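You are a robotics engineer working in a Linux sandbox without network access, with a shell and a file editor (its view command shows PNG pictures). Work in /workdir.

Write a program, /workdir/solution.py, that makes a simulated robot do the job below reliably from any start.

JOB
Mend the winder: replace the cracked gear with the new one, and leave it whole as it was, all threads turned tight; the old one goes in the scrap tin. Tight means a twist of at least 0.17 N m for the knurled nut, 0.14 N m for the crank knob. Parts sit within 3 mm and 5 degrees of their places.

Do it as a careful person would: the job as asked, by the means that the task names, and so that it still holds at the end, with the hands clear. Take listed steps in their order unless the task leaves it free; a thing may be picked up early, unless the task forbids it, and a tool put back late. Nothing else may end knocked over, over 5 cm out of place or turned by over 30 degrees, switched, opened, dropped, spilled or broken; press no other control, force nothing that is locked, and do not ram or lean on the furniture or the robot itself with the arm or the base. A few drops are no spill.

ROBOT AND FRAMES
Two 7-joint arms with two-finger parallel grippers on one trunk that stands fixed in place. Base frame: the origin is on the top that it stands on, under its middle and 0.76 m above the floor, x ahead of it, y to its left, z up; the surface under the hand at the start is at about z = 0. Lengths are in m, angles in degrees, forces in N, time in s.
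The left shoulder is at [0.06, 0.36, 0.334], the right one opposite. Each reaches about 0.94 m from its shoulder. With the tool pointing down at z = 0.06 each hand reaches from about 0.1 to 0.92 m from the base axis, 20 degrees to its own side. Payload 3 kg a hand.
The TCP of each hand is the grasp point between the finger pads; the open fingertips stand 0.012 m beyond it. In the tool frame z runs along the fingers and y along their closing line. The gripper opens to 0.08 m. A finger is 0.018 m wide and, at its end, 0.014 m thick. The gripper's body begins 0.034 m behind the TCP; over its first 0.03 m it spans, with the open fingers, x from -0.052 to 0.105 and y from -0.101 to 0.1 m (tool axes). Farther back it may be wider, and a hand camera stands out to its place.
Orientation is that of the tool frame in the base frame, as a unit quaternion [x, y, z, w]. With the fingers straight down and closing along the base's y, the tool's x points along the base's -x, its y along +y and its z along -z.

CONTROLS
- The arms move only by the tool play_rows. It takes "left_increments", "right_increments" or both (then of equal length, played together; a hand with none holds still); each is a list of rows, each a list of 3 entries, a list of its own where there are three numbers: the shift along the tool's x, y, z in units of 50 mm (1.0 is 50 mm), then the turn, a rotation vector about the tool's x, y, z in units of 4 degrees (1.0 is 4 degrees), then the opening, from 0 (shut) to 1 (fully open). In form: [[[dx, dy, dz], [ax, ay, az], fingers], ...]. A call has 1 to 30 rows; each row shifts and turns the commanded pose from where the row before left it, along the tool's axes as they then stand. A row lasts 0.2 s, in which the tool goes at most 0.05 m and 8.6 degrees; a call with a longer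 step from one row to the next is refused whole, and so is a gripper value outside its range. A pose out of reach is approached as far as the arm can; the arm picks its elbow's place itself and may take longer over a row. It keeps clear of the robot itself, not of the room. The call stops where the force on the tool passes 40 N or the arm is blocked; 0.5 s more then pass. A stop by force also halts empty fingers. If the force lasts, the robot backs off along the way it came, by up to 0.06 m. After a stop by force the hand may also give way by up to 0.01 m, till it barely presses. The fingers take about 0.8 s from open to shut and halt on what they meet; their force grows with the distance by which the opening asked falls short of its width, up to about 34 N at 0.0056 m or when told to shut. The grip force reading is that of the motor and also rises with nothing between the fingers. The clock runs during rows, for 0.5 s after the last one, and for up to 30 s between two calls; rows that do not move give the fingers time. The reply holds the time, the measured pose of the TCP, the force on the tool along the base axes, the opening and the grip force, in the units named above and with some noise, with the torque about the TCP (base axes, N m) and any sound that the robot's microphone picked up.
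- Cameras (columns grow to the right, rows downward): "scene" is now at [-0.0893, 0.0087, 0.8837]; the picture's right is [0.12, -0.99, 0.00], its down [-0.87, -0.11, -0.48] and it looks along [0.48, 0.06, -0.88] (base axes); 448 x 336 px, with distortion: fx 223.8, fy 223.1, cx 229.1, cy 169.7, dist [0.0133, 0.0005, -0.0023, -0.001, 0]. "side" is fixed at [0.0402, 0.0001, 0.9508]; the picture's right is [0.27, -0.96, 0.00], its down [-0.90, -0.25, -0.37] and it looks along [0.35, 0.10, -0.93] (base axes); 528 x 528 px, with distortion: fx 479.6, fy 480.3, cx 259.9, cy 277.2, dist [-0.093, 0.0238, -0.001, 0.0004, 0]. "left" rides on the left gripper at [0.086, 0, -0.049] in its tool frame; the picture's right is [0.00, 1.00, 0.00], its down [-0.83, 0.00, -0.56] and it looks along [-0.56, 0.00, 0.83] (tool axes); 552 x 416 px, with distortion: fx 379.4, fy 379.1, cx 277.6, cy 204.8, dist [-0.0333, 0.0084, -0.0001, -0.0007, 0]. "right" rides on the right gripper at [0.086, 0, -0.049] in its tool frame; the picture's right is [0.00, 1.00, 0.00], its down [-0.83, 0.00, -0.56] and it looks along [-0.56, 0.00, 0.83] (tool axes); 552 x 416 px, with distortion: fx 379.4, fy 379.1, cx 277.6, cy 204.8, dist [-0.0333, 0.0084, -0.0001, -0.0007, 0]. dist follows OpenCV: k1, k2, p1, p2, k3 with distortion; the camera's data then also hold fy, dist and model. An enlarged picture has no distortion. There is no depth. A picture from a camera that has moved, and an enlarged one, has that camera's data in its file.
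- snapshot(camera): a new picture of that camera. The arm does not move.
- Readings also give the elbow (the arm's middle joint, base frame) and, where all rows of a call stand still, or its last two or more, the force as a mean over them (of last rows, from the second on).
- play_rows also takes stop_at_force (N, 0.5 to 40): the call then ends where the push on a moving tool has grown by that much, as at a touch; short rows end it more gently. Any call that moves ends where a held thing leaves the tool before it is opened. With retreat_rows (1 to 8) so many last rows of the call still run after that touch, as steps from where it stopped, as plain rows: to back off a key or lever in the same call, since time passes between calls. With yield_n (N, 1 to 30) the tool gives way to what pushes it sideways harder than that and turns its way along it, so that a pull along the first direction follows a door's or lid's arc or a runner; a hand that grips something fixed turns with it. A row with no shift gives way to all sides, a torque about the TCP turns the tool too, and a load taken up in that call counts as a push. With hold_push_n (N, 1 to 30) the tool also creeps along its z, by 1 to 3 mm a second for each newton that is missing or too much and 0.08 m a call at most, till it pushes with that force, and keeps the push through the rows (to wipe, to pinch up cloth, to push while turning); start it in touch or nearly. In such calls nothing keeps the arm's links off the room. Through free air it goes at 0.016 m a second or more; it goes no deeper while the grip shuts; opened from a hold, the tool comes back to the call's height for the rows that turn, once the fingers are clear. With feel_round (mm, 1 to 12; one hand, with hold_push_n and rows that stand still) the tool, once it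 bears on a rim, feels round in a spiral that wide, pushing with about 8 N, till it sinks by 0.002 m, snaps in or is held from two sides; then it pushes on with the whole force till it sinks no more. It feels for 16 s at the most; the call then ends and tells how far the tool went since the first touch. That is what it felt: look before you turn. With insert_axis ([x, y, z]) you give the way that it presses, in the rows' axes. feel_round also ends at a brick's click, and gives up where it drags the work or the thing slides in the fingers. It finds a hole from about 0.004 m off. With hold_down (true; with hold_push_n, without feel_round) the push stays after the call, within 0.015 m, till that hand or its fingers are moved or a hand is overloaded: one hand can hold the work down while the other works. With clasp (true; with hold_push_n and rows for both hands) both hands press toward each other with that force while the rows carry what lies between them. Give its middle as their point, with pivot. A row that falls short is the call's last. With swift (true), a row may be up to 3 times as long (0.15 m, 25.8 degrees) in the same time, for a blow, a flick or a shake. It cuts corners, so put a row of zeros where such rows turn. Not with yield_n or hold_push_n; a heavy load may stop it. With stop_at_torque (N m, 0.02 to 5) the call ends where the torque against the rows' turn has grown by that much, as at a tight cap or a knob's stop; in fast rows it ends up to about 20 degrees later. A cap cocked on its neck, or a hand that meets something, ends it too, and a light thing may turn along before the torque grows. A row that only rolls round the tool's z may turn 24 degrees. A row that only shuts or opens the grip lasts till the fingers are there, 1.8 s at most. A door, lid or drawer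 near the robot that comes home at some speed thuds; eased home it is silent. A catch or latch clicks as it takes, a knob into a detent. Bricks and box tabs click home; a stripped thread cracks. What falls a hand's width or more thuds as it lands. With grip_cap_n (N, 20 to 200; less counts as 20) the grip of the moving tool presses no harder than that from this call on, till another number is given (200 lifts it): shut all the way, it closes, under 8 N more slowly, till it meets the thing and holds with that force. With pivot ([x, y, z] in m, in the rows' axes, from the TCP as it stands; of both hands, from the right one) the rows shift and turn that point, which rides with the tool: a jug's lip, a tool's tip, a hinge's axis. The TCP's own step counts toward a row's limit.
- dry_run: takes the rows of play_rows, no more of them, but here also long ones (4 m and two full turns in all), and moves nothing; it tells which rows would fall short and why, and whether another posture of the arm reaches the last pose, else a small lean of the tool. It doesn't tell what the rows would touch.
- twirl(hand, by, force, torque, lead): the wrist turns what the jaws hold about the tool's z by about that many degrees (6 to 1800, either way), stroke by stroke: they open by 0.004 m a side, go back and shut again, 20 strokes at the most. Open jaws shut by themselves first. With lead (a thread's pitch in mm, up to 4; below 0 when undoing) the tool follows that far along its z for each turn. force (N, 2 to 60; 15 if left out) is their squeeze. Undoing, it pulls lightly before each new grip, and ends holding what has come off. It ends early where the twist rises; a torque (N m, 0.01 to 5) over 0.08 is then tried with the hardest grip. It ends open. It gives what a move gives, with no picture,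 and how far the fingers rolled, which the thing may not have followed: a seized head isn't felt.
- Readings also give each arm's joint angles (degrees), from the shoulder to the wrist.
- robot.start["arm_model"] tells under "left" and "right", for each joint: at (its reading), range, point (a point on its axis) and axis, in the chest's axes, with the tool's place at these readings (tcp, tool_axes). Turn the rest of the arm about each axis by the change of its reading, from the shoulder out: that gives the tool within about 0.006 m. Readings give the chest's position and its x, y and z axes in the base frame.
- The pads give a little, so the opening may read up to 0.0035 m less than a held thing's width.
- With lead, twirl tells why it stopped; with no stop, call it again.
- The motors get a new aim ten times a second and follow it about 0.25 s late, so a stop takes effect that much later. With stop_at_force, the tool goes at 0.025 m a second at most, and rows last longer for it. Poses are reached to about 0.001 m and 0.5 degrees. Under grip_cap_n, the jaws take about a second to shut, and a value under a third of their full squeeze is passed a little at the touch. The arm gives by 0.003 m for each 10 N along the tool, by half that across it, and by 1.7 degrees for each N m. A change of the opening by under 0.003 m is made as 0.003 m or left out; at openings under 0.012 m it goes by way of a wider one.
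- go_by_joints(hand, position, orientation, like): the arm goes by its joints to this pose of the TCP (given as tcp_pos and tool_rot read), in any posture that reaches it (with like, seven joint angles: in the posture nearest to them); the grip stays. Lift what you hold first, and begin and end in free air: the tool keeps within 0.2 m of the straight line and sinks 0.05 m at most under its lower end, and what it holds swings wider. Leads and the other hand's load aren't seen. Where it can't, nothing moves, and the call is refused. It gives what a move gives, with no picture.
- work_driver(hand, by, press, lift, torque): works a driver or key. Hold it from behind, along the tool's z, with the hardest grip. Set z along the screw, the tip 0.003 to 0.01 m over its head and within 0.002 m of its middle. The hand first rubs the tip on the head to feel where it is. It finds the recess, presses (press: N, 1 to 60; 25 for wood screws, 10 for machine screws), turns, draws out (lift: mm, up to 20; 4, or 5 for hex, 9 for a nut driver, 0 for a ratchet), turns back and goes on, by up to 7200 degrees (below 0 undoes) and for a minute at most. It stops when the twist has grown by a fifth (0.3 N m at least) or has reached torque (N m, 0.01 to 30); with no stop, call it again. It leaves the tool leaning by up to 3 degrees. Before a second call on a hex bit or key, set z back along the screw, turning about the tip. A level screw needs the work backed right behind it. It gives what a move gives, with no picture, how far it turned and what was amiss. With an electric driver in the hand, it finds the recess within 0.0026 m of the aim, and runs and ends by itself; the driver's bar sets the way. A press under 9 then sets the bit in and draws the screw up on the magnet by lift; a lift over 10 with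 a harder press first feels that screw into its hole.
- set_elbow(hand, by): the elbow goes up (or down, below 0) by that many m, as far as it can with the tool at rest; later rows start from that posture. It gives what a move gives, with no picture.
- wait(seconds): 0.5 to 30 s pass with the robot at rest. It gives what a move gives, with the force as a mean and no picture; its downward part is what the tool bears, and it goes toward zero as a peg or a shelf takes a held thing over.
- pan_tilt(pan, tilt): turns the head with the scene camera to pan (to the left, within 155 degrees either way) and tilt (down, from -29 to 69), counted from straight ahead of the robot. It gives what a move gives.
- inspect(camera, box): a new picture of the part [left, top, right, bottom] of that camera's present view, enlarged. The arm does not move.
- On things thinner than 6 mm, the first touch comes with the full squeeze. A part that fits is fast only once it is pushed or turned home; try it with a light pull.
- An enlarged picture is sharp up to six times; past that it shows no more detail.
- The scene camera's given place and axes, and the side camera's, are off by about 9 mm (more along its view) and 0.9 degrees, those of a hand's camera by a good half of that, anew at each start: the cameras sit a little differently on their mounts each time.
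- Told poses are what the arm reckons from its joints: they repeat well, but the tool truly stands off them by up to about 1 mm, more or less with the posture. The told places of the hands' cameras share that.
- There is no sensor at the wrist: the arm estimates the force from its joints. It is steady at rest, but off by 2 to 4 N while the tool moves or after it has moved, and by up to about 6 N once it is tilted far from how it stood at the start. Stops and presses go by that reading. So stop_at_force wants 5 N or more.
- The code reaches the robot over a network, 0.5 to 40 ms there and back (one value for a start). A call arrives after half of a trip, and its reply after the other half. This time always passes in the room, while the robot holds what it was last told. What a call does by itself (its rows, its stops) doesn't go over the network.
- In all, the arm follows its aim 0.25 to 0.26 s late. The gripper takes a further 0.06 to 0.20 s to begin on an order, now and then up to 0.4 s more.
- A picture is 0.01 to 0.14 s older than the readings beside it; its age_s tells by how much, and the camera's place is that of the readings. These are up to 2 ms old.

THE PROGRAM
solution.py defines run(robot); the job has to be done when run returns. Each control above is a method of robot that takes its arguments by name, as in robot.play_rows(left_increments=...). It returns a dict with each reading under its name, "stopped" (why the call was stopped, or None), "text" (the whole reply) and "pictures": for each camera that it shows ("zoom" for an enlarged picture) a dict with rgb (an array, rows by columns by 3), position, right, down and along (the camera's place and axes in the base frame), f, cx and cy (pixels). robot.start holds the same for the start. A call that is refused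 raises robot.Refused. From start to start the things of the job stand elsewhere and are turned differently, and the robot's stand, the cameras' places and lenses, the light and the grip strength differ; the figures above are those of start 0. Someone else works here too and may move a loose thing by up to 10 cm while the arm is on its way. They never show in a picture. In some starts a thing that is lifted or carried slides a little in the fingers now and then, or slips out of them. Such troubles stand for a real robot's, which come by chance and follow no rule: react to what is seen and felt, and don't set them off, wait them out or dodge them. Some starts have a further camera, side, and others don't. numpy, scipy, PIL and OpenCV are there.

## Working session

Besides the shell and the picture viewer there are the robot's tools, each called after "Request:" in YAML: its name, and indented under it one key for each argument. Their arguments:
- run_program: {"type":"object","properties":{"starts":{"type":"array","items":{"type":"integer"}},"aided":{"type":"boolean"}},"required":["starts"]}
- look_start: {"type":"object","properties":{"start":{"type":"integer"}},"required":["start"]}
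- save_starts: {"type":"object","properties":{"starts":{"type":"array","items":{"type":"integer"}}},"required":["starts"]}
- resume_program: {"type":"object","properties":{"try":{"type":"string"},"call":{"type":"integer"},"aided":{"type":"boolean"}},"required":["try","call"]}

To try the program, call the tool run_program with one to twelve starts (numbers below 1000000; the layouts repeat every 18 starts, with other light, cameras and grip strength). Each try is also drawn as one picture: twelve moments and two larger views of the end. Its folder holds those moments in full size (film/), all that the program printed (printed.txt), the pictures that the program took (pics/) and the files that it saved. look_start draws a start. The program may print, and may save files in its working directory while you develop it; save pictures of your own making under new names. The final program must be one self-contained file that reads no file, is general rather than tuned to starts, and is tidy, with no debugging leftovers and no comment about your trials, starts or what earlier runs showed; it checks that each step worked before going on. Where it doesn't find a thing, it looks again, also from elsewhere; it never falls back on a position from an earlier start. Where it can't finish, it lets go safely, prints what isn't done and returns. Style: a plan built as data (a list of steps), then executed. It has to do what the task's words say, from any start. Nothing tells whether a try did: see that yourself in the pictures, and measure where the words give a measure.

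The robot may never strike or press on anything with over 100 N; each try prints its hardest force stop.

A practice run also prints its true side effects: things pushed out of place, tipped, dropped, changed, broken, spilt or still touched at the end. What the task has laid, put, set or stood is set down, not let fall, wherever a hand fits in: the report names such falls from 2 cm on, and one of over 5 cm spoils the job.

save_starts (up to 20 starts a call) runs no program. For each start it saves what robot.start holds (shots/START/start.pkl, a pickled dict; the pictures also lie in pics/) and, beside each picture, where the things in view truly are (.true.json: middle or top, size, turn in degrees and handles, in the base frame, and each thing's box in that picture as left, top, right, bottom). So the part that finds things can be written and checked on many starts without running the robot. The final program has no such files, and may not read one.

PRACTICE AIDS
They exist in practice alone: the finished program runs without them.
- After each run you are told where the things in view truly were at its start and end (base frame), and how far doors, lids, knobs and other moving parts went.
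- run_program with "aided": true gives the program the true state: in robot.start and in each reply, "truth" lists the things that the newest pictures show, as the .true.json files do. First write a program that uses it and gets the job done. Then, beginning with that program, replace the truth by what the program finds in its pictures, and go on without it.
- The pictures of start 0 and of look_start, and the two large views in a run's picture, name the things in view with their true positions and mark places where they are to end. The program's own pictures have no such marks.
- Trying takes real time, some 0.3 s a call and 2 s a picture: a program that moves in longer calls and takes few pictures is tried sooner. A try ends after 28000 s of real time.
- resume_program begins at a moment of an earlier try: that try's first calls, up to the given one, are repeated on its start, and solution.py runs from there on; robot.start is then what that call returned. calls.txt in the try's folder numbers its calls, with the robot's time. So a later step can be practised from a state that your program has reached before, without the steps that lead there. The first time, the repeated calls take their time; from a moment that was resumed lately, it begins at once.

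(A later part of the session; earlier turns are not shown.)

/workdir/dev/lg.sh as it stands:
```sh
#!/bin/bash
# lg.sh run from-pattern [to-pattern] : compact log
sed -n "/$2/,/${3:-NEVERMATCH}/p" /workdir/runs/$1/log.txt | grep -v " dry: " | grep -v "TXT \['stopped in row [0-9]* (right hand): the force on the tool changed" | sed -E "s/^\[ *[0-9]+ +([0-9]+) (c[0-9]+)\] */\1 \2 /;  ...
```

```bash
cd /workdir; W=230 dev/lg.sh 036_start70 "=== STEP 5" | head -90
```

```text
93 c75 === STEP 5 take off cone
98 c77 play 20 at [354.5 244.4 186.7 -0.1 0.1] e [-0.4 0.1 -0.7 -0.2 0.1] F [-2.6 -0.1 -0.1] Mz 0.05 op 0.0479 0.0 J [76. -14. 59.]
98 c78 023_cone OK sup [0.77, 0.94] [355.6 244.4 56.9] y0.1 d [0.7 0.2 0.5] y-0.0 base d [0.5 0.3 -0.1] y-0.0 TRUE [0.355, 0.244, 0.105] y-90.0 t0 [0.057, 0.152]
103 c79 play 16 sf8 at [355.5 244.7 127.5 -0.1 0.1] e [-0.1 0.3 -0.4 -0.2 0.1] F [-0.5 -1.4 0.2] Mz 0.21 op 0.0479 0.1 J [76. -14. 57.]
104 c80 play 1 cap200 at [355.4 244.2 127. -0.1 0.2] e [-0.2 -0.2 -0.9 -0.2 0.2] F [0.1 -1.8 0.5] Mz 0.1 op 0.0353 45.0 J [76. -14. 57.]
104 c81 024_hand_cone sup 0.98 shift [-0.57 -0.62 0.68] turn [-0.35 -0.04 0.] TRUE [0.355, 0.244, 0.105] y-90.0 t0 [0.057, 0.152]
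106 c82 play 4 sf15 at [355.6 244. 142.9 -0.1 0.2] e [-0. -0.4 -1. -0.2 0.2] F [1.1 -0.3 -1.1] Mz 0.25 op 0.0353 44.4 J [76. -14. 57.]
112 c86 play 25 at [484.8 295.8 107.7 20. 0.1] e [-0.3 0.3 -0.1 -0. -0.1] F [0. -0.6 0.3] Mz 0.07 op 0.0323 44.9 J [62. -9. 34.]
112 c86 PRINT take off cone: the cone has slipped
113 c87 play 3 at [484.8 295.8 107.8 20. 0.1] e [-0.3 0.3 0. -0. -0.1] F [0. -0.6 0.3] Mz 0.08 op 0.0323 45.0 J [62. -9. 34.]
114 c88 play 4 sf15 at [484.7 296. 124.3 20. 0.1] e [-0.4 0.5 0.5 -0. -0.1] F [-2.2 1. -4.3] Mz 0.09 op 0.0323 45.2 J [62. -9. 34.]
116 c92 play 4 at [484.6 295.8 108.2 20. 0.1] e [-0.5 0.3 0.4 -0. -0.1] F [-0.6 0.1 1.5] Mz 0.04 op 0.0323 45.2 J [62. -8. 34.]
116 c93 025_hand_cone sup 0.21 shift [-7.74 0.5 -5.54] turn [0.34 0.54 0.] TRUE [0.482, 0.297, 0.059] y-70.0 t2 [0.01, 0.109]
116 c93 SLID cone
117 c94 play 12 sf6 at [491.7 297.9 105.3 20.2 -0.4] e [-0.1 0.5 25.8 0.1 -0.] F [-0.3 1.1 2.3] Mz 0.17 op 0.0323 45.4 J [61. -8. 34.]
118 c95 play 11 sf6 at [492.1 297.3 105.1 20.1 -0.4] e [0.3 -0.1 25.6 0.1 -0.] F [0.3 0.6 2.1] Mz 0.0 op 0.0323 45.0 J [61. -8. 34.]
118 c95 PRINT take off cone: something is in the way where the cone should go
120 c96 play 3 at [492. 297.4 105.1 20.1 -0.4] e [-0.1 0.1 0. 0. 0.] F [0.4 0.5 1.6] Mz 0.02 op 0.0323 45.0 J [61. -8. 34.]
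121 c97 play 4 sf15 at [492.1 297.6 121.3 20.2 -0.4] e [0. 0.3 0.2 0. -0.] F [-0.3 0.5 -0.8] Mz 0.02 op 0.0323 0.1 J [61. -8. 34.]
122 c101 TXT ['stopped in row 1 (right hand): the held thing left the tool; the commanded pose is now the measured one']
122 c101 play 9 at [492.3 297.3 120.7 20.2 -0.4] e [0.4 71.9 7.2 0.1 -0.] F [-0.3 0.6 -1.] Mz 0.03 op 0.0 26.0 J [61. -8. 34.]
122 c101 PRINT take off cone: stopped in row 1 (right hand): the held thing left the tool; the commanded pose is now the measured one
123 c102 play 3 at [492.3 297.3 120.7 20.1 -0.4] e [-0. -0. -0. -0. 0.] F [-0.3 0.4 -0.9] Mz 0.04 op 0.0 24.9 J [61. -8. 34.]
126 c103 play 14 sf15 at [492.2 297.4 180.8 20.1 -0.4] e [-0.1 0.1 0.1 -0. 0.] F [0.8 -0.5 -0.2] Mz 0.14 op 0.008 0.1 J [61. -8. 34.]
128 c105 play 5 at [485.1 295.7 171.5 -0.1 0.] e [-0.7 0.3 0.1 -0.1 0.] F [-0.6 -2.2 -0.4] Mz 0.21 op 0.0802 0.0 J [63. -11. 53.]
132 c108 play 16 at [486. 295.7 171.7 105. 0.1] e [0.1 0.2 0.3 -0. 0.1] F [-0.2 -1.1 -0.9] Mz 0.08 op 0.0802 0.1 J [53. 7. -46.]
136 c111 play 16 at [485.4 295.6 171.5 210. 0.1] e [-0.4 0.2 0.1 0. 0.1] F [1.1 -0.3 0.3] Mz 0.05 op 0.0802 0.1 J [46. 21. -146.]
136 c112 026_out2_cone OK [(41, 0.83), (41, 0.82), (108, 0.17), (13, 0.14)] [484.5 302.1 22.6] y145.8 l41.6 mid [467.37 315.4 55.56] U TRUE [0.461, 0.322, 0.058] y-78.0 t42 [-0.013, 0.13]
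136 c120 ROUND cone [449. 333.1 75.7 138.9 -12.] w37.0 left 26
136 c128 ROUND cone [449. 333.1 75.7 138.9 -12.] w37.0 left 26
152 c130 play 14 at [449.4 332.8 135.9 139.1 -11.9] e [0.4 -0.2 0.2 0.2 0.1] F [-0.2 0.3 -0.7] Mz 0.3 op 0.0479 0.1 J [49. 17. -80.]
152 c131 027_cone OK sup [0.9] [484.7 302.5 23.] y145.8 l41.5 d [-0.2 -0.4 0.4] y-0.0 l0.1 base d [-0. 0. -0.] y0.0 TRUE [0.461, 0.322, 0.058] y-78.0 t42 [-0.013, 0.13]
152 c139 ROUND cone [449.2 333.4 76.2 139. -12.] w37.0 left 26
157 c140 play 16 sf8 at [449.7 333.3 76.1 139.2 -11.8] e [0.5 -0.1 -0. 0.2 0.2] F [2.2 -0.5 1.6] Mz 0.07 op 0.0479 0.1 J [50. 17. -81.]
158 c141 play 1 cap200 at [449.7 333.3 76. 139.2 -11.8] e [0.5 -0.1 -0.1 0.2 0.2] F [2.1 -0.6 1.8] Mz 0.07 op 0.0357 45.5 J [50. 17. -81.]
158 c142 028_hand_cone sup 0.96 shift [0.14 0.53 -0.81] turn [0.66 -0.33 0.92] TRUE [0.462, 0.322, 0.058] y-78.0 t41 [-0.014, 0.129]
160 c143 play 4 sf15 at [449.3 332.9 92. 139.2 -11.8] e [0.1 -0.5 -0.1 0.2 0.2] F [0.6 0.1 0.2] Mz 0.1 op 0.0312 44.7 J [49. 17. -81.]
167 c148 play 31 at [513.6 233.3 106.9 20.2 -28.] e [0. -0.7 -0.7 0.2 -0.] F [-1.2 -1.9 2.3] Mz 0.15 op 0.0308 44.7 J [84. -33. 31.]
167 c148 PRINT take off cone: the cone has slipped
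168 c149 play 3 at [513.6 233.3 106.9 20.2 -28.] e [0. -0.7 -0.7 0.2 -0.] F [-1.2 -1.9 2.2] Mz 0.16 op 0.0308 45.0 J [84. -33. 31.]
170 c150 play 4 sf15 at [512.9 233.8 123.3 19.7 -28.] e [-0.7 -0.1 -0.3 -0.3 0.] F [0.4 -0.1 1.2] Mz 0.0 op 0.0308 44.9 J [85. -34. 32.]
171 c154 play 4 at [513.1 233.8 107.4 19.7 -28.] e [-0.5 -0.1 -0.2 -0.3 0.] F [0.7 -0.7 2.5] Mz 0.19 op 0.0308 45.0 J [84. -33. 32.]
171 c155 029_hand_cone sup 0.15 shift [2.27 -0.4 -8.85] turn [0.13 -0.66 0.27] TRUE [0.507, 0.232, 0.068] y152.0 t16 [0.007, 0.129]
171 c155 firm cone
173 c156 play 13 sf6 at [513.6 234.5 99.1 20.3 -28.] e [0. 0.5 25.5 0.3 -0.] F [-0.2 -3.4 4.6] Mz 0.21 op 0.0308 44.9 J [83. -32. 31.]
174 c157 play 11 sf6 at [513.2 234. 99.3 19.8 -27.8] e [-0.4 0. 25.7 -0.3 0.2] F [1.7 -0.2 3.] Mz 0.13 op 0.0308 44.8 J [84. -33. 32.]
174 c157 PRINT take off cone: something is in the way where the cone should go
175 c158 play 3 at [513.4 234. 99.3 19.7 -27.8] e [0.2 -0. -0. -0. 0.] F [1.5 -0.5 2.3] Mz 0.12 op 0.0308 45.5 J [84. -33. 32.]
177 c159 play 4 sf15 at [513.5 233.5 115. 19.8 -27.9] e [0.3 -0.4 -0.3 -0. -0.1] F [0.5 -2.4 0.8] Mz 0.11 op 0.0308 45.0 J [84. -33. 32.]
181 c227 play 8 at [514.2 161.8 107.6 20.3 -28.] e [0.6 -0.2 0. 0.3 -0.] F [0.1 -1.8 0.4] Mz 0.13 op 0.0308 44.8 J [82. -32. 27.]
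181 c228 030_hand_cone sup 0.21 shift [0.62 0.06 5.98] turn [0.2 -0.51 0.34] TRUE [0.507, 0.16, 0.068] y152.0 t15 [0.008, 0.128]
181 c228 firm cone
183 c229 play 13 sf6 at [513.8 162.7 99.2 20.3 -28.] e [0.2 0.7 25.6 0.3 -0.] F [2.5 -2.7 3.9] Mz 0.32 op 0.0304 45.4 J [81. -31. 27.]
184 c230 play 11 sf6 at [513.8 160.9 99. 19.7 -27.9] e [0.2 -1.1 25.4 -0.3 0.1] F [1.4 -1.1 1.8] Mz 0.08 op 0.0304 45.4 J [82. -32. 28.]
184 c230 PRINT take off cone: something is in the way where the cone should go
185 c231 play 3 at [513.8 161. 99. 19.8 -27.9] e [0. 0.1 -0. 0.1 0.] F [1.6 -1.2 1.4] Mz 0.06 op 0.0304 45.1 J [82. -32. 28.]
186 c232 play 4 sf15 at [513. 161.2 114.8 19.7 -28.] e [-0.8 0.4 -0.2 -0. -0.1] F [0.3 -2.5 1.] Mz 0.12 op 0.0304 45.1 J [83. -33. 28.]
204 c449 play 40 at [338.3 395. 106.7 110.1 -28.] e [-0.6 -0.7 -0.9 -0. -0.] F [2.4 -2.3 1.6] Mz 0.18 op 0.03 45.3 J [60. 10. -62.]
204 c450 031_hand_cone sup 0.27 shift [-4.21 0.42 -0.34] turn [0.11 -0.32 0.19] TRUE [0.343, 0.382, 0.067] y-117.0 t7 [0.013, 0.121]
204 c450 SLID cone
206 c451 play 12 sf6 at [337.1 399.5 97.3 110.1 -28.] e [-0.4 0.1 25.3 -0. -0.] F [2. -2. 1.9] Mz 0.08 op 0.03 45.1 J [60. 11. -61.]
207 c452 play 10 sf6 at [337.4 399. 97. 110. -27.9] e [-0.1 -0.4 25. -0. 0.1] F [2.7 -0.4 3.1] Mz 0.12 op 0.03 44.9 J [60. 11. -61.]
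207 c452 PRINT take off cone: something is in the way where the cone should go
208 c453 play 3 at [337.2 399.2 97. 110.1 -28.] e [-0.2 0.2 0. 0. -0.1] F [2.6 -0.2 2.6] Mz 0.13 op 0.03 45.8 J [60. 11. -61.]
209 c454 play 4 sf15 at [337.6 398.4 113. 110.1 -28.] e [0.2 -0.6 0. 0. -0.1] F [1.3 0.4 -2.] Mz 0.18 op 0.03 44.6 J [60. 11. -61.]
209 c708 PRINT take off cone: there is no room for the cone
218 c709 play 3 at [337.6 398.5 112.9 110.1 -28.] e [0.2 -0.5 -0.1 0. -0.1] F [1.2 0.4 -2.] Mz 0.2 op 0.03 45.1 J [60. 11. -61.]
219 c710 play 4 sf15 at [338.1 399.8 129.5 110.1 -28.] e [0.7 0.8 0.5 0. -0.1] F [1.9 0.7 0.5] Mz 0.18 op 0.03 44.9 J [60. 11. -60.]
219 c964 PRINT take off cone: there is no room for the cone
230 c965 play 3 at [338. 399.8 129.3 110.1 -28.] e [0.6 0.8 0.3 0. -0.1] F [1.8 0.7 0.5] Mz 0.17 op 0.03 44.7 J [60. 11. -60.]
231 c966 play 4 sf15 at [337.2 398.8 144.3 110.1 -28.] e [-0.2 -0.2 -0.7 0. -0.1] F [1.3 0.4 -0.4] Mz 0.15 op 0.03 45.1 J [60. 11. -59.]
231 c1220 PRINT take off cone: there is no room for the cone
231 c1220 === STAND DOWN
241 c1221 play 3 at [337.1 399. 144.4 110.1 -28.] e [-0.3 0. -0.6 0. -0.1] F [1.4 0.5 -0.3] Mz 0.15 op 0.0296 44.6 J [60. 11. -59.]
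242 c1222 play 4 sf15 at [337.3 399.1 161.3 110.1 -28.] e [-0.1 0.1 0.3 0. -0.1] F [1.5 -1.6 -0.7] Mz 0.01 op 0.0296 44.5 J [60. 10. -58.]
255 c1477 play 41 sf6 at [336.9 399.5 96.9 110.1 -28.] e [-0.5 0.5 89.2 0. -0.1] F [2.2 -1.1 2.9] Mz 0.1 op 0.0296 44.9 J [60. 12. -60.]
257 c1478 play 5 at [337.6 398.6 157.3 110.1 -28.] e [0.7 -0.9 0.4 0. 0.] F [1.1 -0.6 0.4] Mz 0.12 op 0.0418 0.0 J [59. 12. -58.]
259 c1480 play 7 at [337.3 399.5 259.4 110.1 -28.] e [0.4 0. -0.6 0. 0.] F [2.7 0.1 1.6] Mz 0.2 op 0.0798 0.0 J [59. 12. -54.]
259 c1480 PRINT not done: take off cone, take off knob, take off crank, take off right nut, take off left nut, take off plate, scrap cracked gear, put on new gear, put on plate, put on left nut, screw home left nut, put on right n
```

View /workdir/runs/036_start70/film.png

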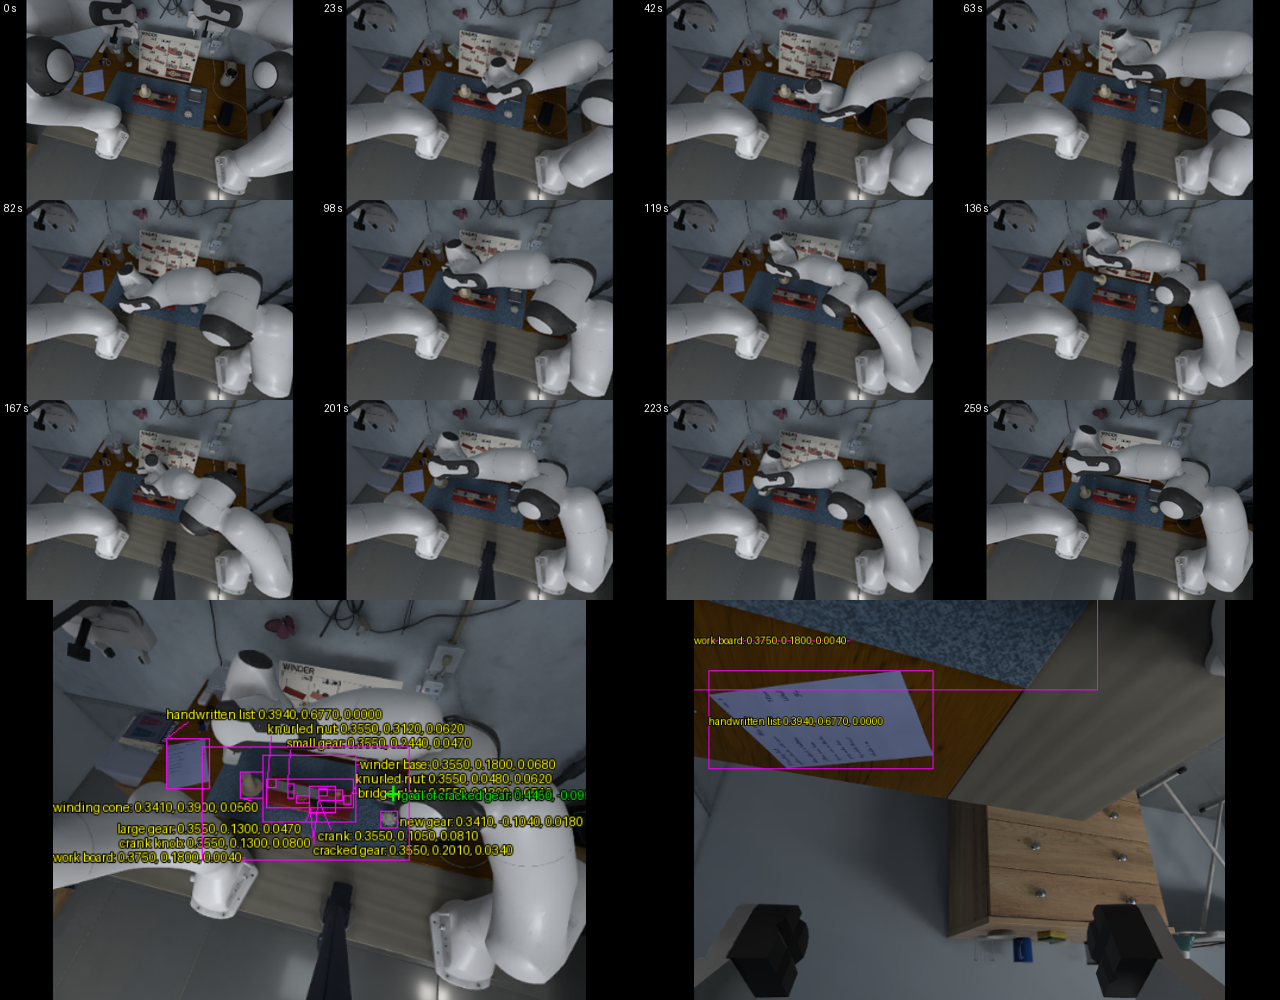

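```bash
cd /workdir; W=210 dev/lg.sh 036_start71 "=== STEP 21" | grep -v "TXT" | head -48
```

```text
1815 c847 === STEP 21 put on cone
1818 c850 play 8 at [355.1 92.9 186.9 0.5 0.3] e [-0.2 0.6 0.1 0.2 0.3] F [2.7 0.9 0.3] Mz -0.17 op 0.0796 0.2 J [73. -16. 53.]
1818 c851 132_small_gear OK sup [0.8, 0.66] [355.8 92.5 22.9] y0.4 d [0.4 0.1 -0.1] y0.2 l0.1 base d [-0.8 0.4 -0.1] y0.0 TRUE [0.355, 0.093, 0.047] y-89.0 t0 [0.024, 0.069]
1823 c854 play 11 at [496. 159. 137.8 20. 0.2] e [0.5 -0.7 -0.3 -0.2 0.2] F [1.2 2.1 1.7] Mz -0.06 op 0.0488 0.0 J [60. -12. 24.]
1823 c855 133_cone OK sup [0.88] [495.9 159.3 7.1] y-158.4 d [-0.2 0.5 0.] y-0.0 base d [0. 0. 0.] y0.0 TRUE [0.495, 0.16, 0.056] y16.0 t0 [0.008, 0.103]
1827 c857 play 16 sf8 at [496.4 159.4 77.5 20.1 -0.2] e [0.6 0.1 -0.6 -0.1 -0.2] F [-0.2 0.5 1.3] Mz -0.05 op 0.0488 0.1 J [61. -12. 23.]
1828 c858 play 1 cap200 at [496.4 159.4 77.6 20.1 -0.2] e [0.6 0.1 -0.5 -0.1 -0.2] F [-0.2 0.6 1.4] Mz -0.04 op 0.0355 43.3 J [61. -12. 23.]
1828 c859 134_hand_cone sup 0.95 shift [0.46 -0.14 0.79] turn [-0.35 -0.12 0.] TRUE [0.495, 0.159, 0.056] y16.0 t0 [0.008, 0.103]
1830 c860 play 4 sf15 at [496. 158.8 94.4 20.1 -0.2] e [0.2 -0.5 0.3 -0.1 -0.2] F [2.1 1.3 -0.7] Mz -0.2 op 0.0355 43.5 J [61. -12. 23.]
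1832 c862 DROPPED cone row 5 of 27 at [495.8 159.6 203.7 20.2 0.1]
1832 c862 PRINT put on cone: dropped on purpose
1834 c863 play 3 at [495.8 159.5 203.5 20.2 0.1] e [0. -0.1 -0.2 0. 0.] F [1.8 0.9 0.2] Mz -0.19 op 0.0 30.2 J [61. -13. 25.]
1836 c865 play 5 at [495.7 159.2 169.8 0.1 -0.3] e [0.8 -0.2 -0.8 0.1 -0.3] F [1.1 0. 2.8] Mz -0.18 op 0.0792 0.1 J [64. -16. 44.]
1839 c868 play 16 at [495.4 159.3 170.1 105. 0.3] e [0.4 -0.1 -0.5 -0. 0.3] F [1.2 1.6 0.3] Mz -0.26 op 0.0792 0.1 J [48. 2. -54.]
1843 c871 play 16 at [495.4 159.4 170. 210.3 -0.1] e [0.4 0. -0.6 0.3 -0.1] F [1.7 1.1 0.7] Mz -0.09 op 0.0792 0.2 J [32. 21. -152.]
1843 c872 135_out2_cone OK [(179, 0.75), (0, 0.72), (0, 0.71), (0, 0.71), (108, 0.16)] [494.9 160.2 41.2] y180.0 l179.6 mid [494.93 160.33 -6.55] U TRUE [0.494, 0.161, 0.056] y15.0 t0 [0.008, 0.103]
1843 c872 ROUND cone None
1843 c872 WAY OUT cone [-10. 17.32 0.]
1879 c875 play 27 at [494.4 160.3 107.5 45. 0.2] e [-0.6 -0.5 49.2 0. 0.2] F [1.5 1.5 3.6] Mz -0.08 op 0.002 0.0 J [58. -8. 1.]
1879 c875 PRINT put on cone: stopped in row 26 (right hand): the force on the tool passed its limit at 61 N (the readings are from after the stop); the commanded pose is now the measured one
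1882 c876 play 13 sf15 at [495.1 160.7 167.1 45. 0.3] e [0.7 0.4 -0.4 0. 0.] F [1. 1.1 0.8] Mz -0.23 op 0.0101 0.1 J [58. -9. 1.]
1882 c876 ROUND cone None
1882 c876 WAY OUT cone [-10. 17.32 0.]
1914 c879 play 9 at [500.9 168.4 107.7 45. -1.1] e [5.9 7.7 49.4 0. -1.1] F [-1. 0.9 6.1] Mz -0.09 op 0.0023 0.1 J [56. -7. 1.]
1914 c879 PRINT put on cone: stopped in row 7 (right hand): the force on the tool passed its limit at 59 N (the readings are from after the stop); the commanded pose is now the measured one
1918 c880 play 13 sf15 at [501.1 167.3 167.5 45. -1.2] e [0.2 -1.1 -0.2 0. -0.] F [1. 2.6 0.8] Mz -0.22 op 0.0101 0.0 J [56. -7. 2.]
1918 c880 ROUND cone None
1918 c880 WAY OUT cone [-10. 17.32 0.]
1950 c883 play 9 at [499. 164.5 107.6 45.2 -0.4] e [4.1 3.8 49.3 0.2 -0.4] F [-0.2 2.7 2.8] Mz -0.13 op 0.0023 0.0 J [56. -6. 2.]
1950 c883 PRINT put on cone: stopped in row 6 (right hand): the force on the tool passed its limit at 50 N (the readings are from after the stop); the commanded pose is now the measured one
1953 c884 play 13 sf15 at [498.7 164.3 168. 45. -0.6] e [-0.3 -0.3 0.4 -0.1 -0.1] F [0.4 2.5 1.1] Mz -0.15 op 0.0105 0.0 J [56. -7. 2.]
1953 c884 ROUND cone None
1953 c884 WAY OUT cone [-10. 17.32 0.]
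1985 c887 play 9 at [497.5 161.7 107.5 45. -0.3] e [2.6 1. 49.2 0. -0.3] F [1.5 1.1 3.7] Mz -0.08 op 0.0027 0.1 J [55. -6. 2.]
1985 c887 PRINT put on cone: stopped in row 6 (right hand): the force on the tool passed its limit at 61 N (the readings are from after the stop); the commanded pose is now the measured one
1988 c888 play 14 sf15 at [497.5 161.8 167.3 45. -0.3] e [0. 0.1 -0.2 0. 0.] F [0.6 3.5 0.9] Mz -0.26 op 0.0109 0.0 J [55. -6. 3.]
1988 c888 ROUND cone None
1988 c888 WAY OUT cone [-10. 17.32 0.]
2020 c891 play 9 at [496.4 161.2 107.4 45. -0.1] e [1.5 0.5 49.1 0. -0.1] F [0. 2.2 2.8] Mz -0.18 op 0.002 0.1 J [54. -5. 2.]
2020 c891 PRINT put on cone: stopped in row 6 (right hand): the force on the tool passed its limit at 44 N (the readings are from after the stop); the commanded pose is now the measured one
2023 c892 play 13 sf15 at [496.4 161.8 167.3 45. -0.1] e [0. 0.6 -0.1 -0. 0.] F [0.1 2.4 0.7] Mz -0.29 op 0.0097 0.0 J [54. -5. 3.]
2023 c892 ROUND cone None
2023 c892 WAY OUT cone [-10. 17.32 0.]
2055 c895 play 9 at [496.2 161.1 107.6 45. 0.1] e [1.2 0.3 49.3 0. 0.1] F [0.7 1.6 2.5] Mz -0.04 op 0.0016 0.1 J [54. -4. 3.]
2055 c895 PRINT put on cone: stopped in row 6 (right hand): the force on the tool passed its limit at 53 N (the readings are from after the stop); the commanded pose is now the measured one
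2058 c896 play 13 sf15 at [495.8 161.5 167.4 45. 0.1] e [-0.4 0.4 -0.2 0. 0.] F [-0.9 3.7 1.8] Mz -0.17 op 0.009 0.0 J [54. -4. 3.]
2058 c896 ROUND cone None
2058 c896 WAY OUT cone [-10. 17.32 0.]
```

```bash
cd /workdir; W=210 dev/lg.sh 036_start61 "=== STEP 21" | grep -v "TXT" | sed -n '9,200p' | grep -v "ROUND" | head -75
```

```text
1590 c751 play 4 sf15 at [435.3 244.8 94.8 20. 0.2] e [-0.1 -0.1 -0.1 -0.1 0.2] F [1.5 1.7 -2.2] Mz -0.11 op 0.0352 44.6 J [76. -22. 26.]
1594 c753 DROPPED cone row 13 of 26 at [351.3 211.6 218.4 7.1 -0.3]
1594 c753 PRINT put on cone: dropped on purpose
1595 c754 play 3 at [351.5 211.5 218.3 7.1 -0.3] e [0.2 -0.1 -0.1 0. 0.] F [0. 0.3 -1.7] Mz 0.01 op 0.0 32.1 J [90. -30. 46.]
1596 c756 play 3 at [352.8 212. 205.3 0. 0.2] e [0.5 0.1 0.3 0. 0.2] F [-0.5 1.1 0.9] Mz 0.04 op 0.08 0.1 J [90. -31. 52.]
1600 c759 play 16 at [352.9 211.7 205.7 105.3 0.2] e [0.6 -0.2 0.7 0.3 0.2] F [-0.3 1.4 -0.8] Mz 0.08 op 0.08 0.0 J [76. -15. -47.]
1604 c762 play 16 at [352.2 211. 204.9 210.2 -0.] e [-0.1 -0.9 -0.1 0.2 -0.] F [0.6 1.9 0.5] Mz -0.05 op 0.08 0.0 J [61. 2. -147.]
1604 c763 123_out2_cone NOT SEEN [(12, 0.17), (25, 0.14), (111, 0.12), (11, 0.1)] [322.5 246.6 28.3] y-1.2 l12.9 mid [326.08 247.57 74.91] U TRUE [0.476, 0.302, 0.033] y-44.0 t113 [-0.035, 0.102]
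1626 c765 play 23 at [341.8 161. 238.3 90.1 19.9] e [0.3 0.4 0.3 -0.1 -0.1] F [0.1 1.2 -0.1] Mz -0.01 op 0.08 0.0 J [81. -20. -28.]
1626 c766 124_scan_cone [('[447.2 294.1 15.] y-17.1 l30.0', 0.29), ('[440.2 275. 51.6] y-143.3 l107.0', 0.29), ('[463.5 297.9 8.] y0.0', 0.27), ('[448.4 283.9 43.6] y-135.9 l107.0', 0.23)] TRUE [0.476, 0.302, 0
1647 c768 play 10 at [462.8 291.4 172.1 105.1 0.1] e [-0.1 -0.3 -1. 0.1 0.1] F [2.1 -0.7 0.1] Mz 0.05 op 0.08 0.1 J [65. -11. -51.]
1651 c771 play 16 at [462.4 291.5 173.1 -0. 0.1] e [-0.6 -0.1 0. -0. 0.1] F [0. 1. -0.6] Mz 0.08 op 0.08 0.1 J [76. -29. 48.]
1658 c774 play 30 at [462.9 292.4 173.1 209.9 -0.1] e [-0. 0.7 0. -0.1 -0.1] F [0.3 -1. -2.] Mz -0.04 op 0.08 0.1 J [55. 6. -149.]
1658 c775 125_out2_cone OK [(113, 0.74), (63, 0.37), (29, 0.17), (29, 0.17), (20, 0.14)] [440.3 278. 51.3] y-150.5 l113.2 mid [474.42 295.68 40.44] U TRUE [0.476, 0.302, 0.033] y-44.0 t113 [-0.035, 0.102]
1658 c797 WAY OUT cone [-40. 0. 0.]
1692 c801 play 32 at [494.3 313.9 80.3 -0.1 0.1] e [-0.3 -0.2 0. -0.1 0.1] F [1.4 1.9 -0.8] Mz -0.02 op 0.0012 0.0 J [66. -22. 51.]
1694 c802 play 12 sf6 at [494.5 313.8 55. -0.1 0.1] e [-0.1 -0.3 8.8 -0.1 0.1] F [0.4 0.3 0.7] Mz 0.03 op 0.0012 0.0 J [65. -21. 52.]
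1698 c803 play 16 sf25 at [457. 315. 60.8 0. -0.1] e [2.5 1.2 8.3 0.1 -0.2] F [5. 0.5 12.] Mz 0.08 op 0.0009 0.1 J [71. -21. 51.]
1698 c803 PRINT put on cone: the arm fell short
1702 c804 play 13 sf15 at [453.9 314.3 112. 0. 0.1] e [-3.1 -0.7 -8.8 0. 0.2] F [0.7 1.6 0.] Mz -0.02 op 0.0083 0.2 J [72. -22. 52.]
1702 c826 WAY OUT cone [-40. 0. 0.]
1710 c829 play 6 at [495.1 313.8 79.9 0. -0.] e [0.5 -0.4 -0.4 0. -0.] F [1.6 0.4 0.4] Mz 0.03 op 0.0025 0.0 J [65. -20. 52.]
1713 c830 play 12 sf6 at [495.6 313.9 46.9 0. -0.] e [1. -0.3 0.7 0. -0.] F [-1.2 1.3 0.6] Mz 0.11 op 0.0025 0.0 J [64. -19. 53.]
1717 c831 play 16 sf25 at [455.8 314.3 45.2 -0.1 -0.1] e [1.2 0.2 1.5 -0.1 -0.1] F [3.6 1. 1.8] Mz -0.06 op 0.0025 0.1 J [70. -20. 52.]
1718 c832 play 3 at [454.4 313.3 103.4 0.1 -0.] e [-0.2 -0.8 -0.3 0.1 -0.] F [1.3 1.5 0.3] Mz 0.04 op 0.0025 0.0 J [72. -22. 51.]
1719 c834 play 4 at [434.1 295.7 150. 0. -0.1] e [-0.3 -0. -0.1 0. -0.1] F [-0.9 0.6 -1.2] Mz 0.03 op 0.08 0.0 J [76. -23. 51.]
1723 c837 play 16 at [434.4 295.3 150. 105.2 -0.] e [-0. -0.4 -0.1 0.2 -0.] F [1. 1.3 -0.1] Mz 0.01 op 0.08 0.1 J [63. -5. -47.]
1727 c840 play 16 at [434.1 296. 150.2 210.1 -0.1] e [-0.3 0.3 0.1 0.1 -0.1] F [0.1 -0.3 -1.3] Mz 0.03 op 0.08 0.0 J [53. 11. -145.]
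1727 c841 126_out2_cone OK [(72, 0.73), (107, 0.72), (107, 0.72), (36, 0.13), (8, 0.09)] [399.7 279.8 41.] y37.3 l73.0 mid [368.82 254.57 45.9] U TRUE [0.41, 0.289, 0.037] y-33.0 t107 [-0.031, 0.105]
1754 c846 play 31 at [340. 227.1 126.5 11.2 -12.] e [0.7 0.3 0.2 -0. -0.] F [1.7 -0.2 -0.4] Mz 0.0 op 0.057 0.2 J [93. -29. 51.]
1754 c847 127_cone OK sup [0.55] [400.1 280. 41.1] y37.4 l72.7 d [0.2 -0.1 -0.4] y-0.0 l0.5 base d [0. -0. 0.] y-0.0 TRUE [0.41, 0.289, 0.037] y-33.0 t107 [-0.031, 0.105]
1757 c850 play 7 at [339.6 227.6 127.9 11.1 -25.8] e [0.1 0.1 -0. 0.2 0.2] F [1.2 -0.1 1.9] Mz 0.04 op 0.057 0.0 J [104. -38. 66.]
1757 c851 128_cone OK sup [0.5] [400.1 279.8 41.1] y37.4 l72.5 d [-0.1 -0.2 0.1] y0.0 l0.2 base d [0. -0. 0.] y-0.0 TRUE [0.41, 0.289, 0.037] y-33.0 t107 [-0.031, 0.105]
1762 c853 play 16 sf8 at [339.5 227. 68.3 11.1 -25.7] e [-0.2 -0.2 0.3 -0. 0.3] F [-0.5 -0.2 0.7] Mz 0.08 op 0.057 0.1 J [101. -35. 68.]
1763 c854 play 1 cap200 at [339.7 227.2 67.9 11. -26.1] e [0. 0. -0. -0. -0.1] F [1.9 0.4 0.1] Mz 0.04 op 0.0 34.3 J [102. -35. 68.]
1763 c854 PRINT put on cone: the fingers did not shut on the cone
1767 c855 play 13 sf15 at [339.3 227.1 128.2 11. -26.1] e [-0.4 -0.1 0.3 -0. -0.1] F [0.8 -1.4 -1.8] Mz 0.07 op 0.008 0.1 J [105. -39. 67.]
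1769 c857 play 8 at [368.9 254.5 152.9 0.2 -0.1] e [-0.3 -0.4 -0.5 0.2 -0.1] F [0. 0.8 0.7] Mz -0.01 op 0.08 0.1 J [84. -25. 52.]
1773 c860 play 17 at [368.9 255. 153.4 105. 0.1] e [-0.2 0.1 0. -0. 0.1] F [1.4 2. 2.1] Mz 0.08 op 0.08 0.1 J [68. -6. -44.]
1777 c863 play 17 at [369.1 255.1 152.9 209.7 -0.] e [-0.1 0.2 -0.5 -0.3 -0.] F [1.4 0.3 0.9] Mz 0.08 op 0.08 0.0 J [54. 11. -141.]
1777 c864 129_out2_cone OK [(107, 0.69), (72, 0.55), (63, 0.23), (13, 0.15), (103, 0.14)] [375.9 259.1 51.] y-142.7 l107.2 mid [406.77 284.3 45.91] U TRUE [0.41, 0.289, 0.037] y-33.0 t107 [-0.031, 0.105]
1801 c868 play 8 at [411.7 290.5 95.9 221. -12.] e [-0.1 -0.1 -0.4 -0.3 0.] F [0.4 1.7 -0.9] Mz 0.09 op 0.0499 0.1 J [53. 14. -157.]
1801 c869 130_cone OK sup [0.79] [376. 259.4 50.7] y-142.6 l107.4 d [0.2 0.1 0.3] y0.0 l0.2 base d [0. -0. 0.] y-0.0 TRUE [0.41, 0.289, 0.037] y-33.0 t107 [-0.031, 0.105]
1805 c871 play 15 sf8 at [412.1 291. 36.1 221. -12.] e [0.2 0.2 0.2 -0.1 0.] F [-0.1 1. 0.5] Mz 0.07 op 0.0499 0.0 J [53. 14. -157.]
1807 c872 play 1 cap200 at [412.1 291. 36.2 221. -12.] e [0.2 0.2 0.3 -0.1 0.] F [-0.4 0.7 1.5] Mz 0.08 op 0.0377 44.6 J [53. 14. -157.]
1807 c873 131_hand_cone sup 0.89 shift [-2.31 0.22 -1.26] turn [-0.03 1.45 0.67] TRUE [0.409, 0.289, 0.037] y-33.0 t107 [-0.031, 0.105]
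1808 c874 play 4 sf15 at [411.7 290.9 51.8 221. -12.] e [-0.2 0.1 -0.1 -0.1 0.] F [-0.6 1.4 -0.2] Mz 0.03 op 0.0377 45.2 J [53. 14. -157.]
1817 c934 play 27 at [469.6 184. 90.8 200.3 49.7] e [1.2 -0. -0.7 0.2 -0.3] F [2.1 -1.2 -1.2] Mz 0.19 op 0.0377 44.6 J [96. -50. -35.]
1817 c935 132_hand_cone sup 1.00 shift [0.26 -0.1 0.03] turn [-0.05 -0.16 0.38] TRUE [0.467, 0.183, 0.088] y-105.0 t45 [0.015, 0.162]
1817 c935 firm cone
1821 c936 play 13 sf6 at [468.2 184.4 60.6 200.3 49.7] e [-0.2 0.4 3.1 0.2 -0.3] F [0. -1.2 0.9] Mz 0.15 op 0.0377 44.5 J [94. -48. -27.]
1822 c937 play 5 at [468.9 183.8 120.4 200.2 49.6] e [0.7 -0.5 -0.2 -0.1 -0.1] F [-0.9 -0.4 0.2] Mz -0.02 op 0.0488 0.1 J [97. -51. -45.]
1825 c939 play 9 at [462.7 175.2 171.6 210. 0.4] e [-0.1 -0.6 0.1 0. 0.4] F [-0.4 2.6 -1.7] Mz 0.06 op 0.0798 0.2 J [39. 16. -150.]
1829 c942 play 16 at [463. 175.5 171.5 104.8 -0.1] e [0.2 -0.3 -0. -0.2 -0.1] F [0.1 0.8 -0.7] Mz 0.02 op 0.0798 0.1 J [54. -1. -52.]
1832 c945 play 16 at [462.3 175.8 171.4 -0.1 -0.1] e [-0.5 0. -0.1 -0.1 -0.1] F [0.7 0.9 -0.2] Mz 0.02 op 0.0798 0.2 J [69. -19. 46.]
1832 c946 133_out2_cone OK [(41, 0.78), (41, 0.78), (38, 0.44), (96, 0.4)] [433.6 171.4 23.2] y25.8 l41.8 mid [458.43 175.26 55.99] U TRUE [0.463, 0.182, 0.058] y-106.0 t42 [-0.015, 0.131]
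1850 c950 play 6 at [478.2 188. 136.7 20.6 11.8] e [0.2 0. 0.6 0.1 -0.2] F [1. 0.6 -0.6] Mz 0.04 op 0.0478 0.1 J [61. -13. 22.]
1850 c951 134_cone OK sup [0.8] [433.8 171.4 23.1] y25.7 l41.6 d [0.2 -0.1 0.1] y-0.0 l0.1 base d [0. -0. 0.] y-0.0 TRUE [0.463, 0.182, 0.058] y-106.0 t42 [-0.015, 0.131]
1854 c953 play 16 sf8 at [477.6 188.2 76.4 20.5 11.8] e [-0.5 0.3 0.2 -0. -0.2] F [-0.5 1.5 1.8] Mz 0.06 op 0.0478 0.1 J [60. -11. 22.]
1856 c954 play 1 cap200 at [477.8 188.2 76.2 20.6 12.2] e [-0.2 0.3 -0. 0.1 0.2] F [0.6 1. 1.] Mz 0.07 op 0.0352 45.0 J [60. -11. 22.]
1856 c955 135_hand_cone sup 0.89 shift [-0.21 -0.37 -0.18] turn [-0.2 0.44 -0.13] TRUE [0.463, 0.183, 0.058] y-106.0 t42 [-0.015, 0.131]
1857 c956 play 4 sf15 at [477.6 187.8 92.5 20.6 12.2] e [-0.4 -0.1 0.3 0.1 0.2] F [0.1 0.7 -0.8] Mz 0.04 op 0.0352 45.1 J [60. -11. 22.]
1861 c960 play 13 at [437.1 180.2 109.3 20. -27.9] e [0.3 -0.1 0.1 -0.1 0.1] F [1.6 0.1 -1.9] Mz -0.02 op 0.0352 44.7 J [89. -33. 48.]
1861 c961 136_hand_cone sup 0.71 shift [0.09 0.02 -0.01] turn [-0.04 -0.07 -0.02] TRUE [0.437, 0.18, 0.085] y-115.0 t2 [0.035, 0.134]
1861 c961 firm cone
1864 c962 play 12 sf6 at [437. 180.5 80.4 20. -27.9] e [0.2 0.2 5.1 -0.1 0.1] F [1.4 0.6 -0.3] Mz 0.01 op 0.0352 44.6 J [88. -31. 49.]
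1866 c963 play 5 at [437. 180.1 140.6 20.1 -28.] e [-0. -0.4 0.2 0. -0.] F [1.3 0.9 -2.7] Mz -0.05 op 0.046 0.0 J [91. -35. 48.]
1868 c965 play 7 at [435.3 179.5 172.1 0.1 0.1] e [-0.2 -0.4 -0.1 0.1 0.1] F [-0.5 2.1 0.1] Mz -0.09 op 0.08 0.0 J [75. -23. 46.]
1872 c968 play 16 at [436.1 180.1 172.4 105. 0.1] e [0.6 0.2 0.2 -0. 0.1] F [-0.1 1.2 0.2] Mz 0.04 op 0.08 0.0 J [59. -5. -52.]
1875 c971 play 16 at [435.7 179.8 172.2 210. 0.2] e [0.2 -0.1 -0. 0. 0.2] F [0.5 1.4 -0.6] Mz 0.05 op 0.08 0.1 J [43. 14. -149.]
1875 c972 137_out2_cone OK [(179, 0.63), (0, 0.62), (0, 0.62), (0, 0.61), (98, 0.12)] [434.8 179.5 42.1] y-156.3 l179.3 mid [434.91 179.66 -5.67] U TRUE [0.435, 0.18, 0.056] y-114.0 t0 [0.008, 0.103]
1875 c972 WAY OUT cone [0. 20. 0.]
1912 c975 play 32 at [438.7 183.7 110.9 0.1 -0.] e [3.3 3.6 51.6 0.1 -0.] F [0.7 2.7 2.8] Mz -0.06 op 0.003 0.1 J [77. -24. 42.]
1912 c975 PRINT put on cone: stopped in row 30 (right hand): the force on the tool passed its limit at 63 N (the readings are from after the stop); the commanded pose is now the measured one
1915 c976 play 13 sf15 at [437.7 183.9 167.1 0.5 -0.] e [-1. 0.2 -3.8 0.3 -0.] F [0.7 0.6 -1.2] Mz 0.0 op 0.011 0.1 J [78. -26. 44.]
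```

```bash
cd /workdir; W=200 dev/lg.sh 036_start64 "DROPPED cone" | grep -v "TXT" | grep -v " play [0-9]* at .* op 0.0[78]" | head -60
```

```text
1456 c654 DROPPED cone row 12 of 25 at [409. 263. 218.8 8. -0.4]
1456 c654 PRINT put on cone: dropped on purpose
1457 c655 play 3 at [409.1 262.9 218.5 8. -0.4] e [0.1 -0.1 -0.3 0. 0.] F [2.6 -0.2 -0.1] Mz -0.15 op 0.0 31.0 J [91. -42. 37.]
1467 c664 111_out2_cone NOT SEEN [(22, 0.16), (86, 0.15), (29, 0.14), (61, 0.14)] [373. 264.4 34.5] y11.0 l22.5 mid [382.83 263.35 78.79] U TRUE [0.531, 0.225, 0.034] y-173.0 t113 [-0.024, 0.091]
1488 c667 112_scan_cone [('[491.9 215.7 44.] y-165.3 l107.0', 0.39), ('[514.7 228. 15.4] y-145.7 l30.0', 0.33), ('[522.8 222.8 8.4] y0.0', 0.25), ('[559.6 123.5 52.] y3.7 l107.0', 0.21)] TRUE [0.531, 
1520 c676 113_out2_cone OK [(113, 0.69), (113, 0.69), (66, 0.66), (24, 0.16), (26, 0.16)] [490.3 214. 52.5] y-165.3 l113.2 mid [532.94 217.74 41.63] U TRUE [0.531, 0.225, 0.034] y-173.0 t113 [-0.024, 
1520 c676 ROUND cone None
1520 c677 WAY OUT cone [-40. 0. 0.]
1554 c681 play 33 at [553.8 229.6 81.5 -0.1 0.] e [0.3 -0.5 0. -0.1 0.] F [0.9 -1.5 -0.6] Mz -0.08 op 0.0027 0.1 J [71. -36. 36.]
1556 c682 play 12 sf6 at [553.5 230.7 54.5 -0.1 0.] e [0. 0.6 8. -0.1 0.] F [1.2 0.3 -0.1] Mz -0.02 op 0.0027 0.0 J [71. -37. 35.]
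1560 c683 play 16 sf25 at [516.1 231.5 59.6 -0.1 -0.3] e [2.6 0.7 7.6 0. -0.3] F [5.5 1. 11.4] Mz -0.09 op 0.0023 0.0 J [77. -37. 35.]
1560 c683 PRINT put on cone: the arm fell short
1564 c684 play 13 sf15 at [513.3 230.8 111.4 -0.1 -0.] e [-2.8 -0.6 -8.2 -0. 0.3] F [1.9 -0.2 -0.2] Mz -0.1 op 0.0105 0.1 J [78. -38. 36.]
1564 c684 ROUND cone None
1564 c685 WAY OUT cone [-40. 0. 0.]
1572 c688 play 5 at [554.2 230.7 82. -0.1 0.2] e [0.7 0.6 0.5 -0.1 0.2] F [-0.1 -0.6 0.5] Mz -0.05 op 0.0012 0.2 J [71. -35. 36.]
1575 c689 play 12 sf6 at [554.1 230. 46.7 -0.1 0.1] e [0.6 -0.1 0.2 -0.1 0.1] F [1.6 -1.8 0.1] Mz 0.17 op 0.0012 0.0 J [70. -34. 36.]
1579 c690 play 16 sf25 at [514.9 230.2 45.2 0. -0.5] e [1.4 0.1 1.2 0. -0.5] F [3.9 0.6 2.] Mz -0.02 op 0.0012 0.0 J [77. -36. 35.]
1580 c691 play 3 at [512.7 229.7 103.3 0. -0.3] e [-0.7 -0.4 -0.7 0. -0.3] F [1.9 0.3 0.3] Mz 0.01 op 0.0012 0.0 J [78. -37. 36.]
1589 c700 114_out2_cone OK [(107, 0.79), (99, 0.27), (21, 0.14), (43, 0.12)] [416.1 205.3 51.8] y-179.3 l107.1 mid [459.88 209.92 46.87] U TRUE [0.458, 0.219, 0.037] y169.0 t107 [-0.02, 0.095]
1589 c701 ROUND cone [461.8 219.4 37.2 197.2 -12.] w39.0 left 45
1589 c702 ROUND cone [461.8 219.4 37.2 197.2 -12.] w39.0 left 45
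1607 c704 play 5 at [461.7 219.9 97.4 197.1 -12.1] e [-0.1 0.5 0.2 -0.1 -0.1] F [1.5 0.2 0.5] Mz -0.14 op 0.0495 0.1 J [56. -4. -149.]
1607 c705 115_cone OK sup [0.83] [416. 205.7 51.5] y-179.0 l107.4 d [0.4 0.5 0.1] y-0.0 l0.3 base d [-0. 0. 0.] y0.0 TRUE [0.458, 0.219, 0.037] y169.0 t107 [-0.02, 0.095]
1607 c706 ROUND cone [461.6 219.8 36.6 197.2 -12.] w39.0 left 45
1611 c707 play 16 sf8 at [461.6 219.5 36.5 197.2 -12.1] e [-0. -0.4 -0.1 0.1 -0.1] F [0.7 0.7 0.5] Mz 0.03 op 0.0495 0.0 J [55. -2. -149.]
1613 c708 play 1 cap200 at [461.6 219.5 36.6 197.2 -12.1] e [-0. -0.4 -0. 0.1 -0.1] F [0.4 0.3 1.5] Mz 0.01 op 0.0378 43.0 J [55. -2. -149.]
1613 c709 116_hand_cone sup 0.95 shift [-2.02 0.24 -1.7] turn [0.08 1.27 0.35] TRUE [0.458, 0.219, 0.037] y169.0 t107 [-0.02, 0.095]
1615 c710 play 4 sf15 at [461.9 220. 53.1 197.2 -12.1] e [0.3 0.1 0.5 0.1 -0.1] F [1.1 -0.3 0.] Mz -0.18 op 0.0378 42.5 J [56. -4. -150.]
1624 c770 play 19 at [519.9 233.8 91.5 200. 49.9] e [0. -0.6 0.2 0.1 -0.1] F [0.7 -1.1 1.6] Mz 0.23 op 0.0378 42.6 J [96. -50. -105.]
1624 c771 117_hand_cone sup 0.94 shift [0.42 -0.09 -0.01] turn [-0.06 -0.41 0.19] TRUE [0.517, 0.233, 0.088] y33.0 t45 [0.022, 0.154]
1624 c771 firm cone
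1625 c772 play 12 sf6 at [520.8 237.9 89.9 200.1 50.5] e [0.8 3.5 32.5 0.1 0.5] F [1. -2.1 2.6] Mz 0.3 op 0.0378 43.1 J [96. -50. -104.]
1627 c773 play 12 sf6 at [516. 243. 80.3 200.3 50.5] e [-3.9 8.6 22.9 0.4 0.5] F [2. -2.1 1.2] Mz 0.23 op 0.0378 43.4 J [96. -50. -103.]
1627 c773 PRINT put on cone: something is in the way where the cone should go
1628 c774 play 3 at [516.1 243. 80.4 200.2 50.5] e [0.1 -0. 0.1 -0.1 0.] F [1.9 -2.1 1.] Mz 0.23 op 0.0378 42.9 J [96. -50. -103.]
1630 c775 play 4 sf15 at [516.9 241.6 94.4 200.3 50.3] e [0.8 -1.4 -1.9 -0.1 -0.2] F [0.1 -1.8 0.7] Mz 0.21 op 0.0378 43.1 J [96. -50. -104.]
1649 c928 play 35 at [353.4 385.7 89.8 199.8 49.9] e [1.5 -0.8 -1.5 -0.1 -0.1] F [1.4 -1.5 1.7] Mz 0.27 op 0.0378 43.1 J [100. -37. -85.]
1649 c929 118_hand_cone sup 0.97 shift [-0.18 -0.02 -0.01] turn [-0.03 0.11 0.3] TRUE [0.35, 0.385, 0.087] y32.0 t45 [0.021, 0.153]
1649 c929 firm cone
1652 c930 play 12 sf6 at [352.3 386.5 61.4 200. 49.8] e [0.3 0. 4.1 0. -0.2] F [1.6 -1.8 2.8] Mz 0.39 op 0.0378 43.3 J [97. -35. -81.]
1654 c931 play 5 at [352.7 385.4 121. 199.8 49.8] e [0.4 -1.1 -0.4 -0.1 -0.] F [0.8 -1.9 2.3] Mz 0.19 op 0.0488 0.0 J [98. -34. -85.]
1664 c940 119_out2_cone OK [(41, 0.81), (41, 0.81), (39, 0.51), (89, 0.15)] [318.3 373.1 24.4] y25.7 l41.8 mid [342.66 377.2 57.17] U TRUE [0.346, 0.385, 0.058] y30.0 t42 [-0.007, 0.123]
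1664 c1053 ROUND cone [349.1 385.6 61.7 22. -12.] w39.0 left 26
1664 c1160 ROUND cone [349.1 385.6 61.7 232. 12.] w48.8 left 0
1699 c1164 play 37 at [349.4 372. 136.3 97.2 5.4] e [0.2 -13.6 12.4 -134.8 -6.6] F [1.4 -0.7 0.9] Mz -0.01 op 0.0597 0.1 J [74. -11. -30.]
1699 c1164 PRINT put on cone: the arm fell short
1703 c1165 play 13 sf15 at [347.8 370. 195.8 97.2 5.4] e [-1.6 -2. -0.5 0. -0.] F [1.6 -0.1 -0.6] Mz -0.14 op 0.0679 0.0 J [70. -5. -29.]
1703 c1368 ROUND cone None
1703 c3720 WAY OUT cone [20. 34.64 0.]
1703 c4154 PRINT put on cone: the hand cannot reach the top of the cone
1922 c4155 play 13 sf15 at [347.6 370.1 195.8 97.2 5.4] e [-1.8 -1.9 -60.5 0. -0.] F [1.5 -0.2 -1.] Mz -0.11 op 0.0757 0.0 J [70. -5. -29.]
1922 c4163 ROUND cone [349.1 385.6 61.7 202. 12.] w39.0 left 4
1922 c4171 ROUND cone [349.1 385.6 61.7 202. 12.] w39.0 left 4
1928 c4173 play 18 at [349.9 385.3 121.5 201.8 12.2] e [0.7 -0.2 -0.2 -0.2 0.2] F [2.9 -0.6 1.7] Mz 0.02 op 0.0499 0.1 J [66. 7. -122.]
1928 c4174 120_cone OK sup [0.88] [318.1 373. 23.4] y27.0 l41.0 d [0.5 -0.1 -0.9] y0.0 l0.8 base d [-0. 0. 0.] y0.0 TRUE [0.346, 0.385, 0.058] y30.0 t42 [-0.007, 0.123]
1928 c4182 ROUND cone [348.4 385.4 61.1 202.2 12.] w39.0 left 3
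1933 c4183 play 16 sf8 at [348.3 385.4 61.3 202.3 12.] e [-0.2 0.1 0.1 0. 0.] F [0.6 -0.7 1.9] Mz 0.08 op 0.0499 0.0 J [66. 7. -122.]
1935 c4184 play 1 cap200 at [348.3 385.4 61.3 202.3 12.] e [-0.2 0.1 0.1 0. 0.] F [0.6 -0.6 1.6] Mz 0.08 op 0.0378 43.0 J [66. 7. -122.]
1935 c4185 121_hand_cone sup 0.94 shift [0.29 0.11 -1.87] turn [0.07 0.08 0.08] TRUE [0.346, 0.385, 0.058] y30.0 t42 [-0.007, 0.123]
```

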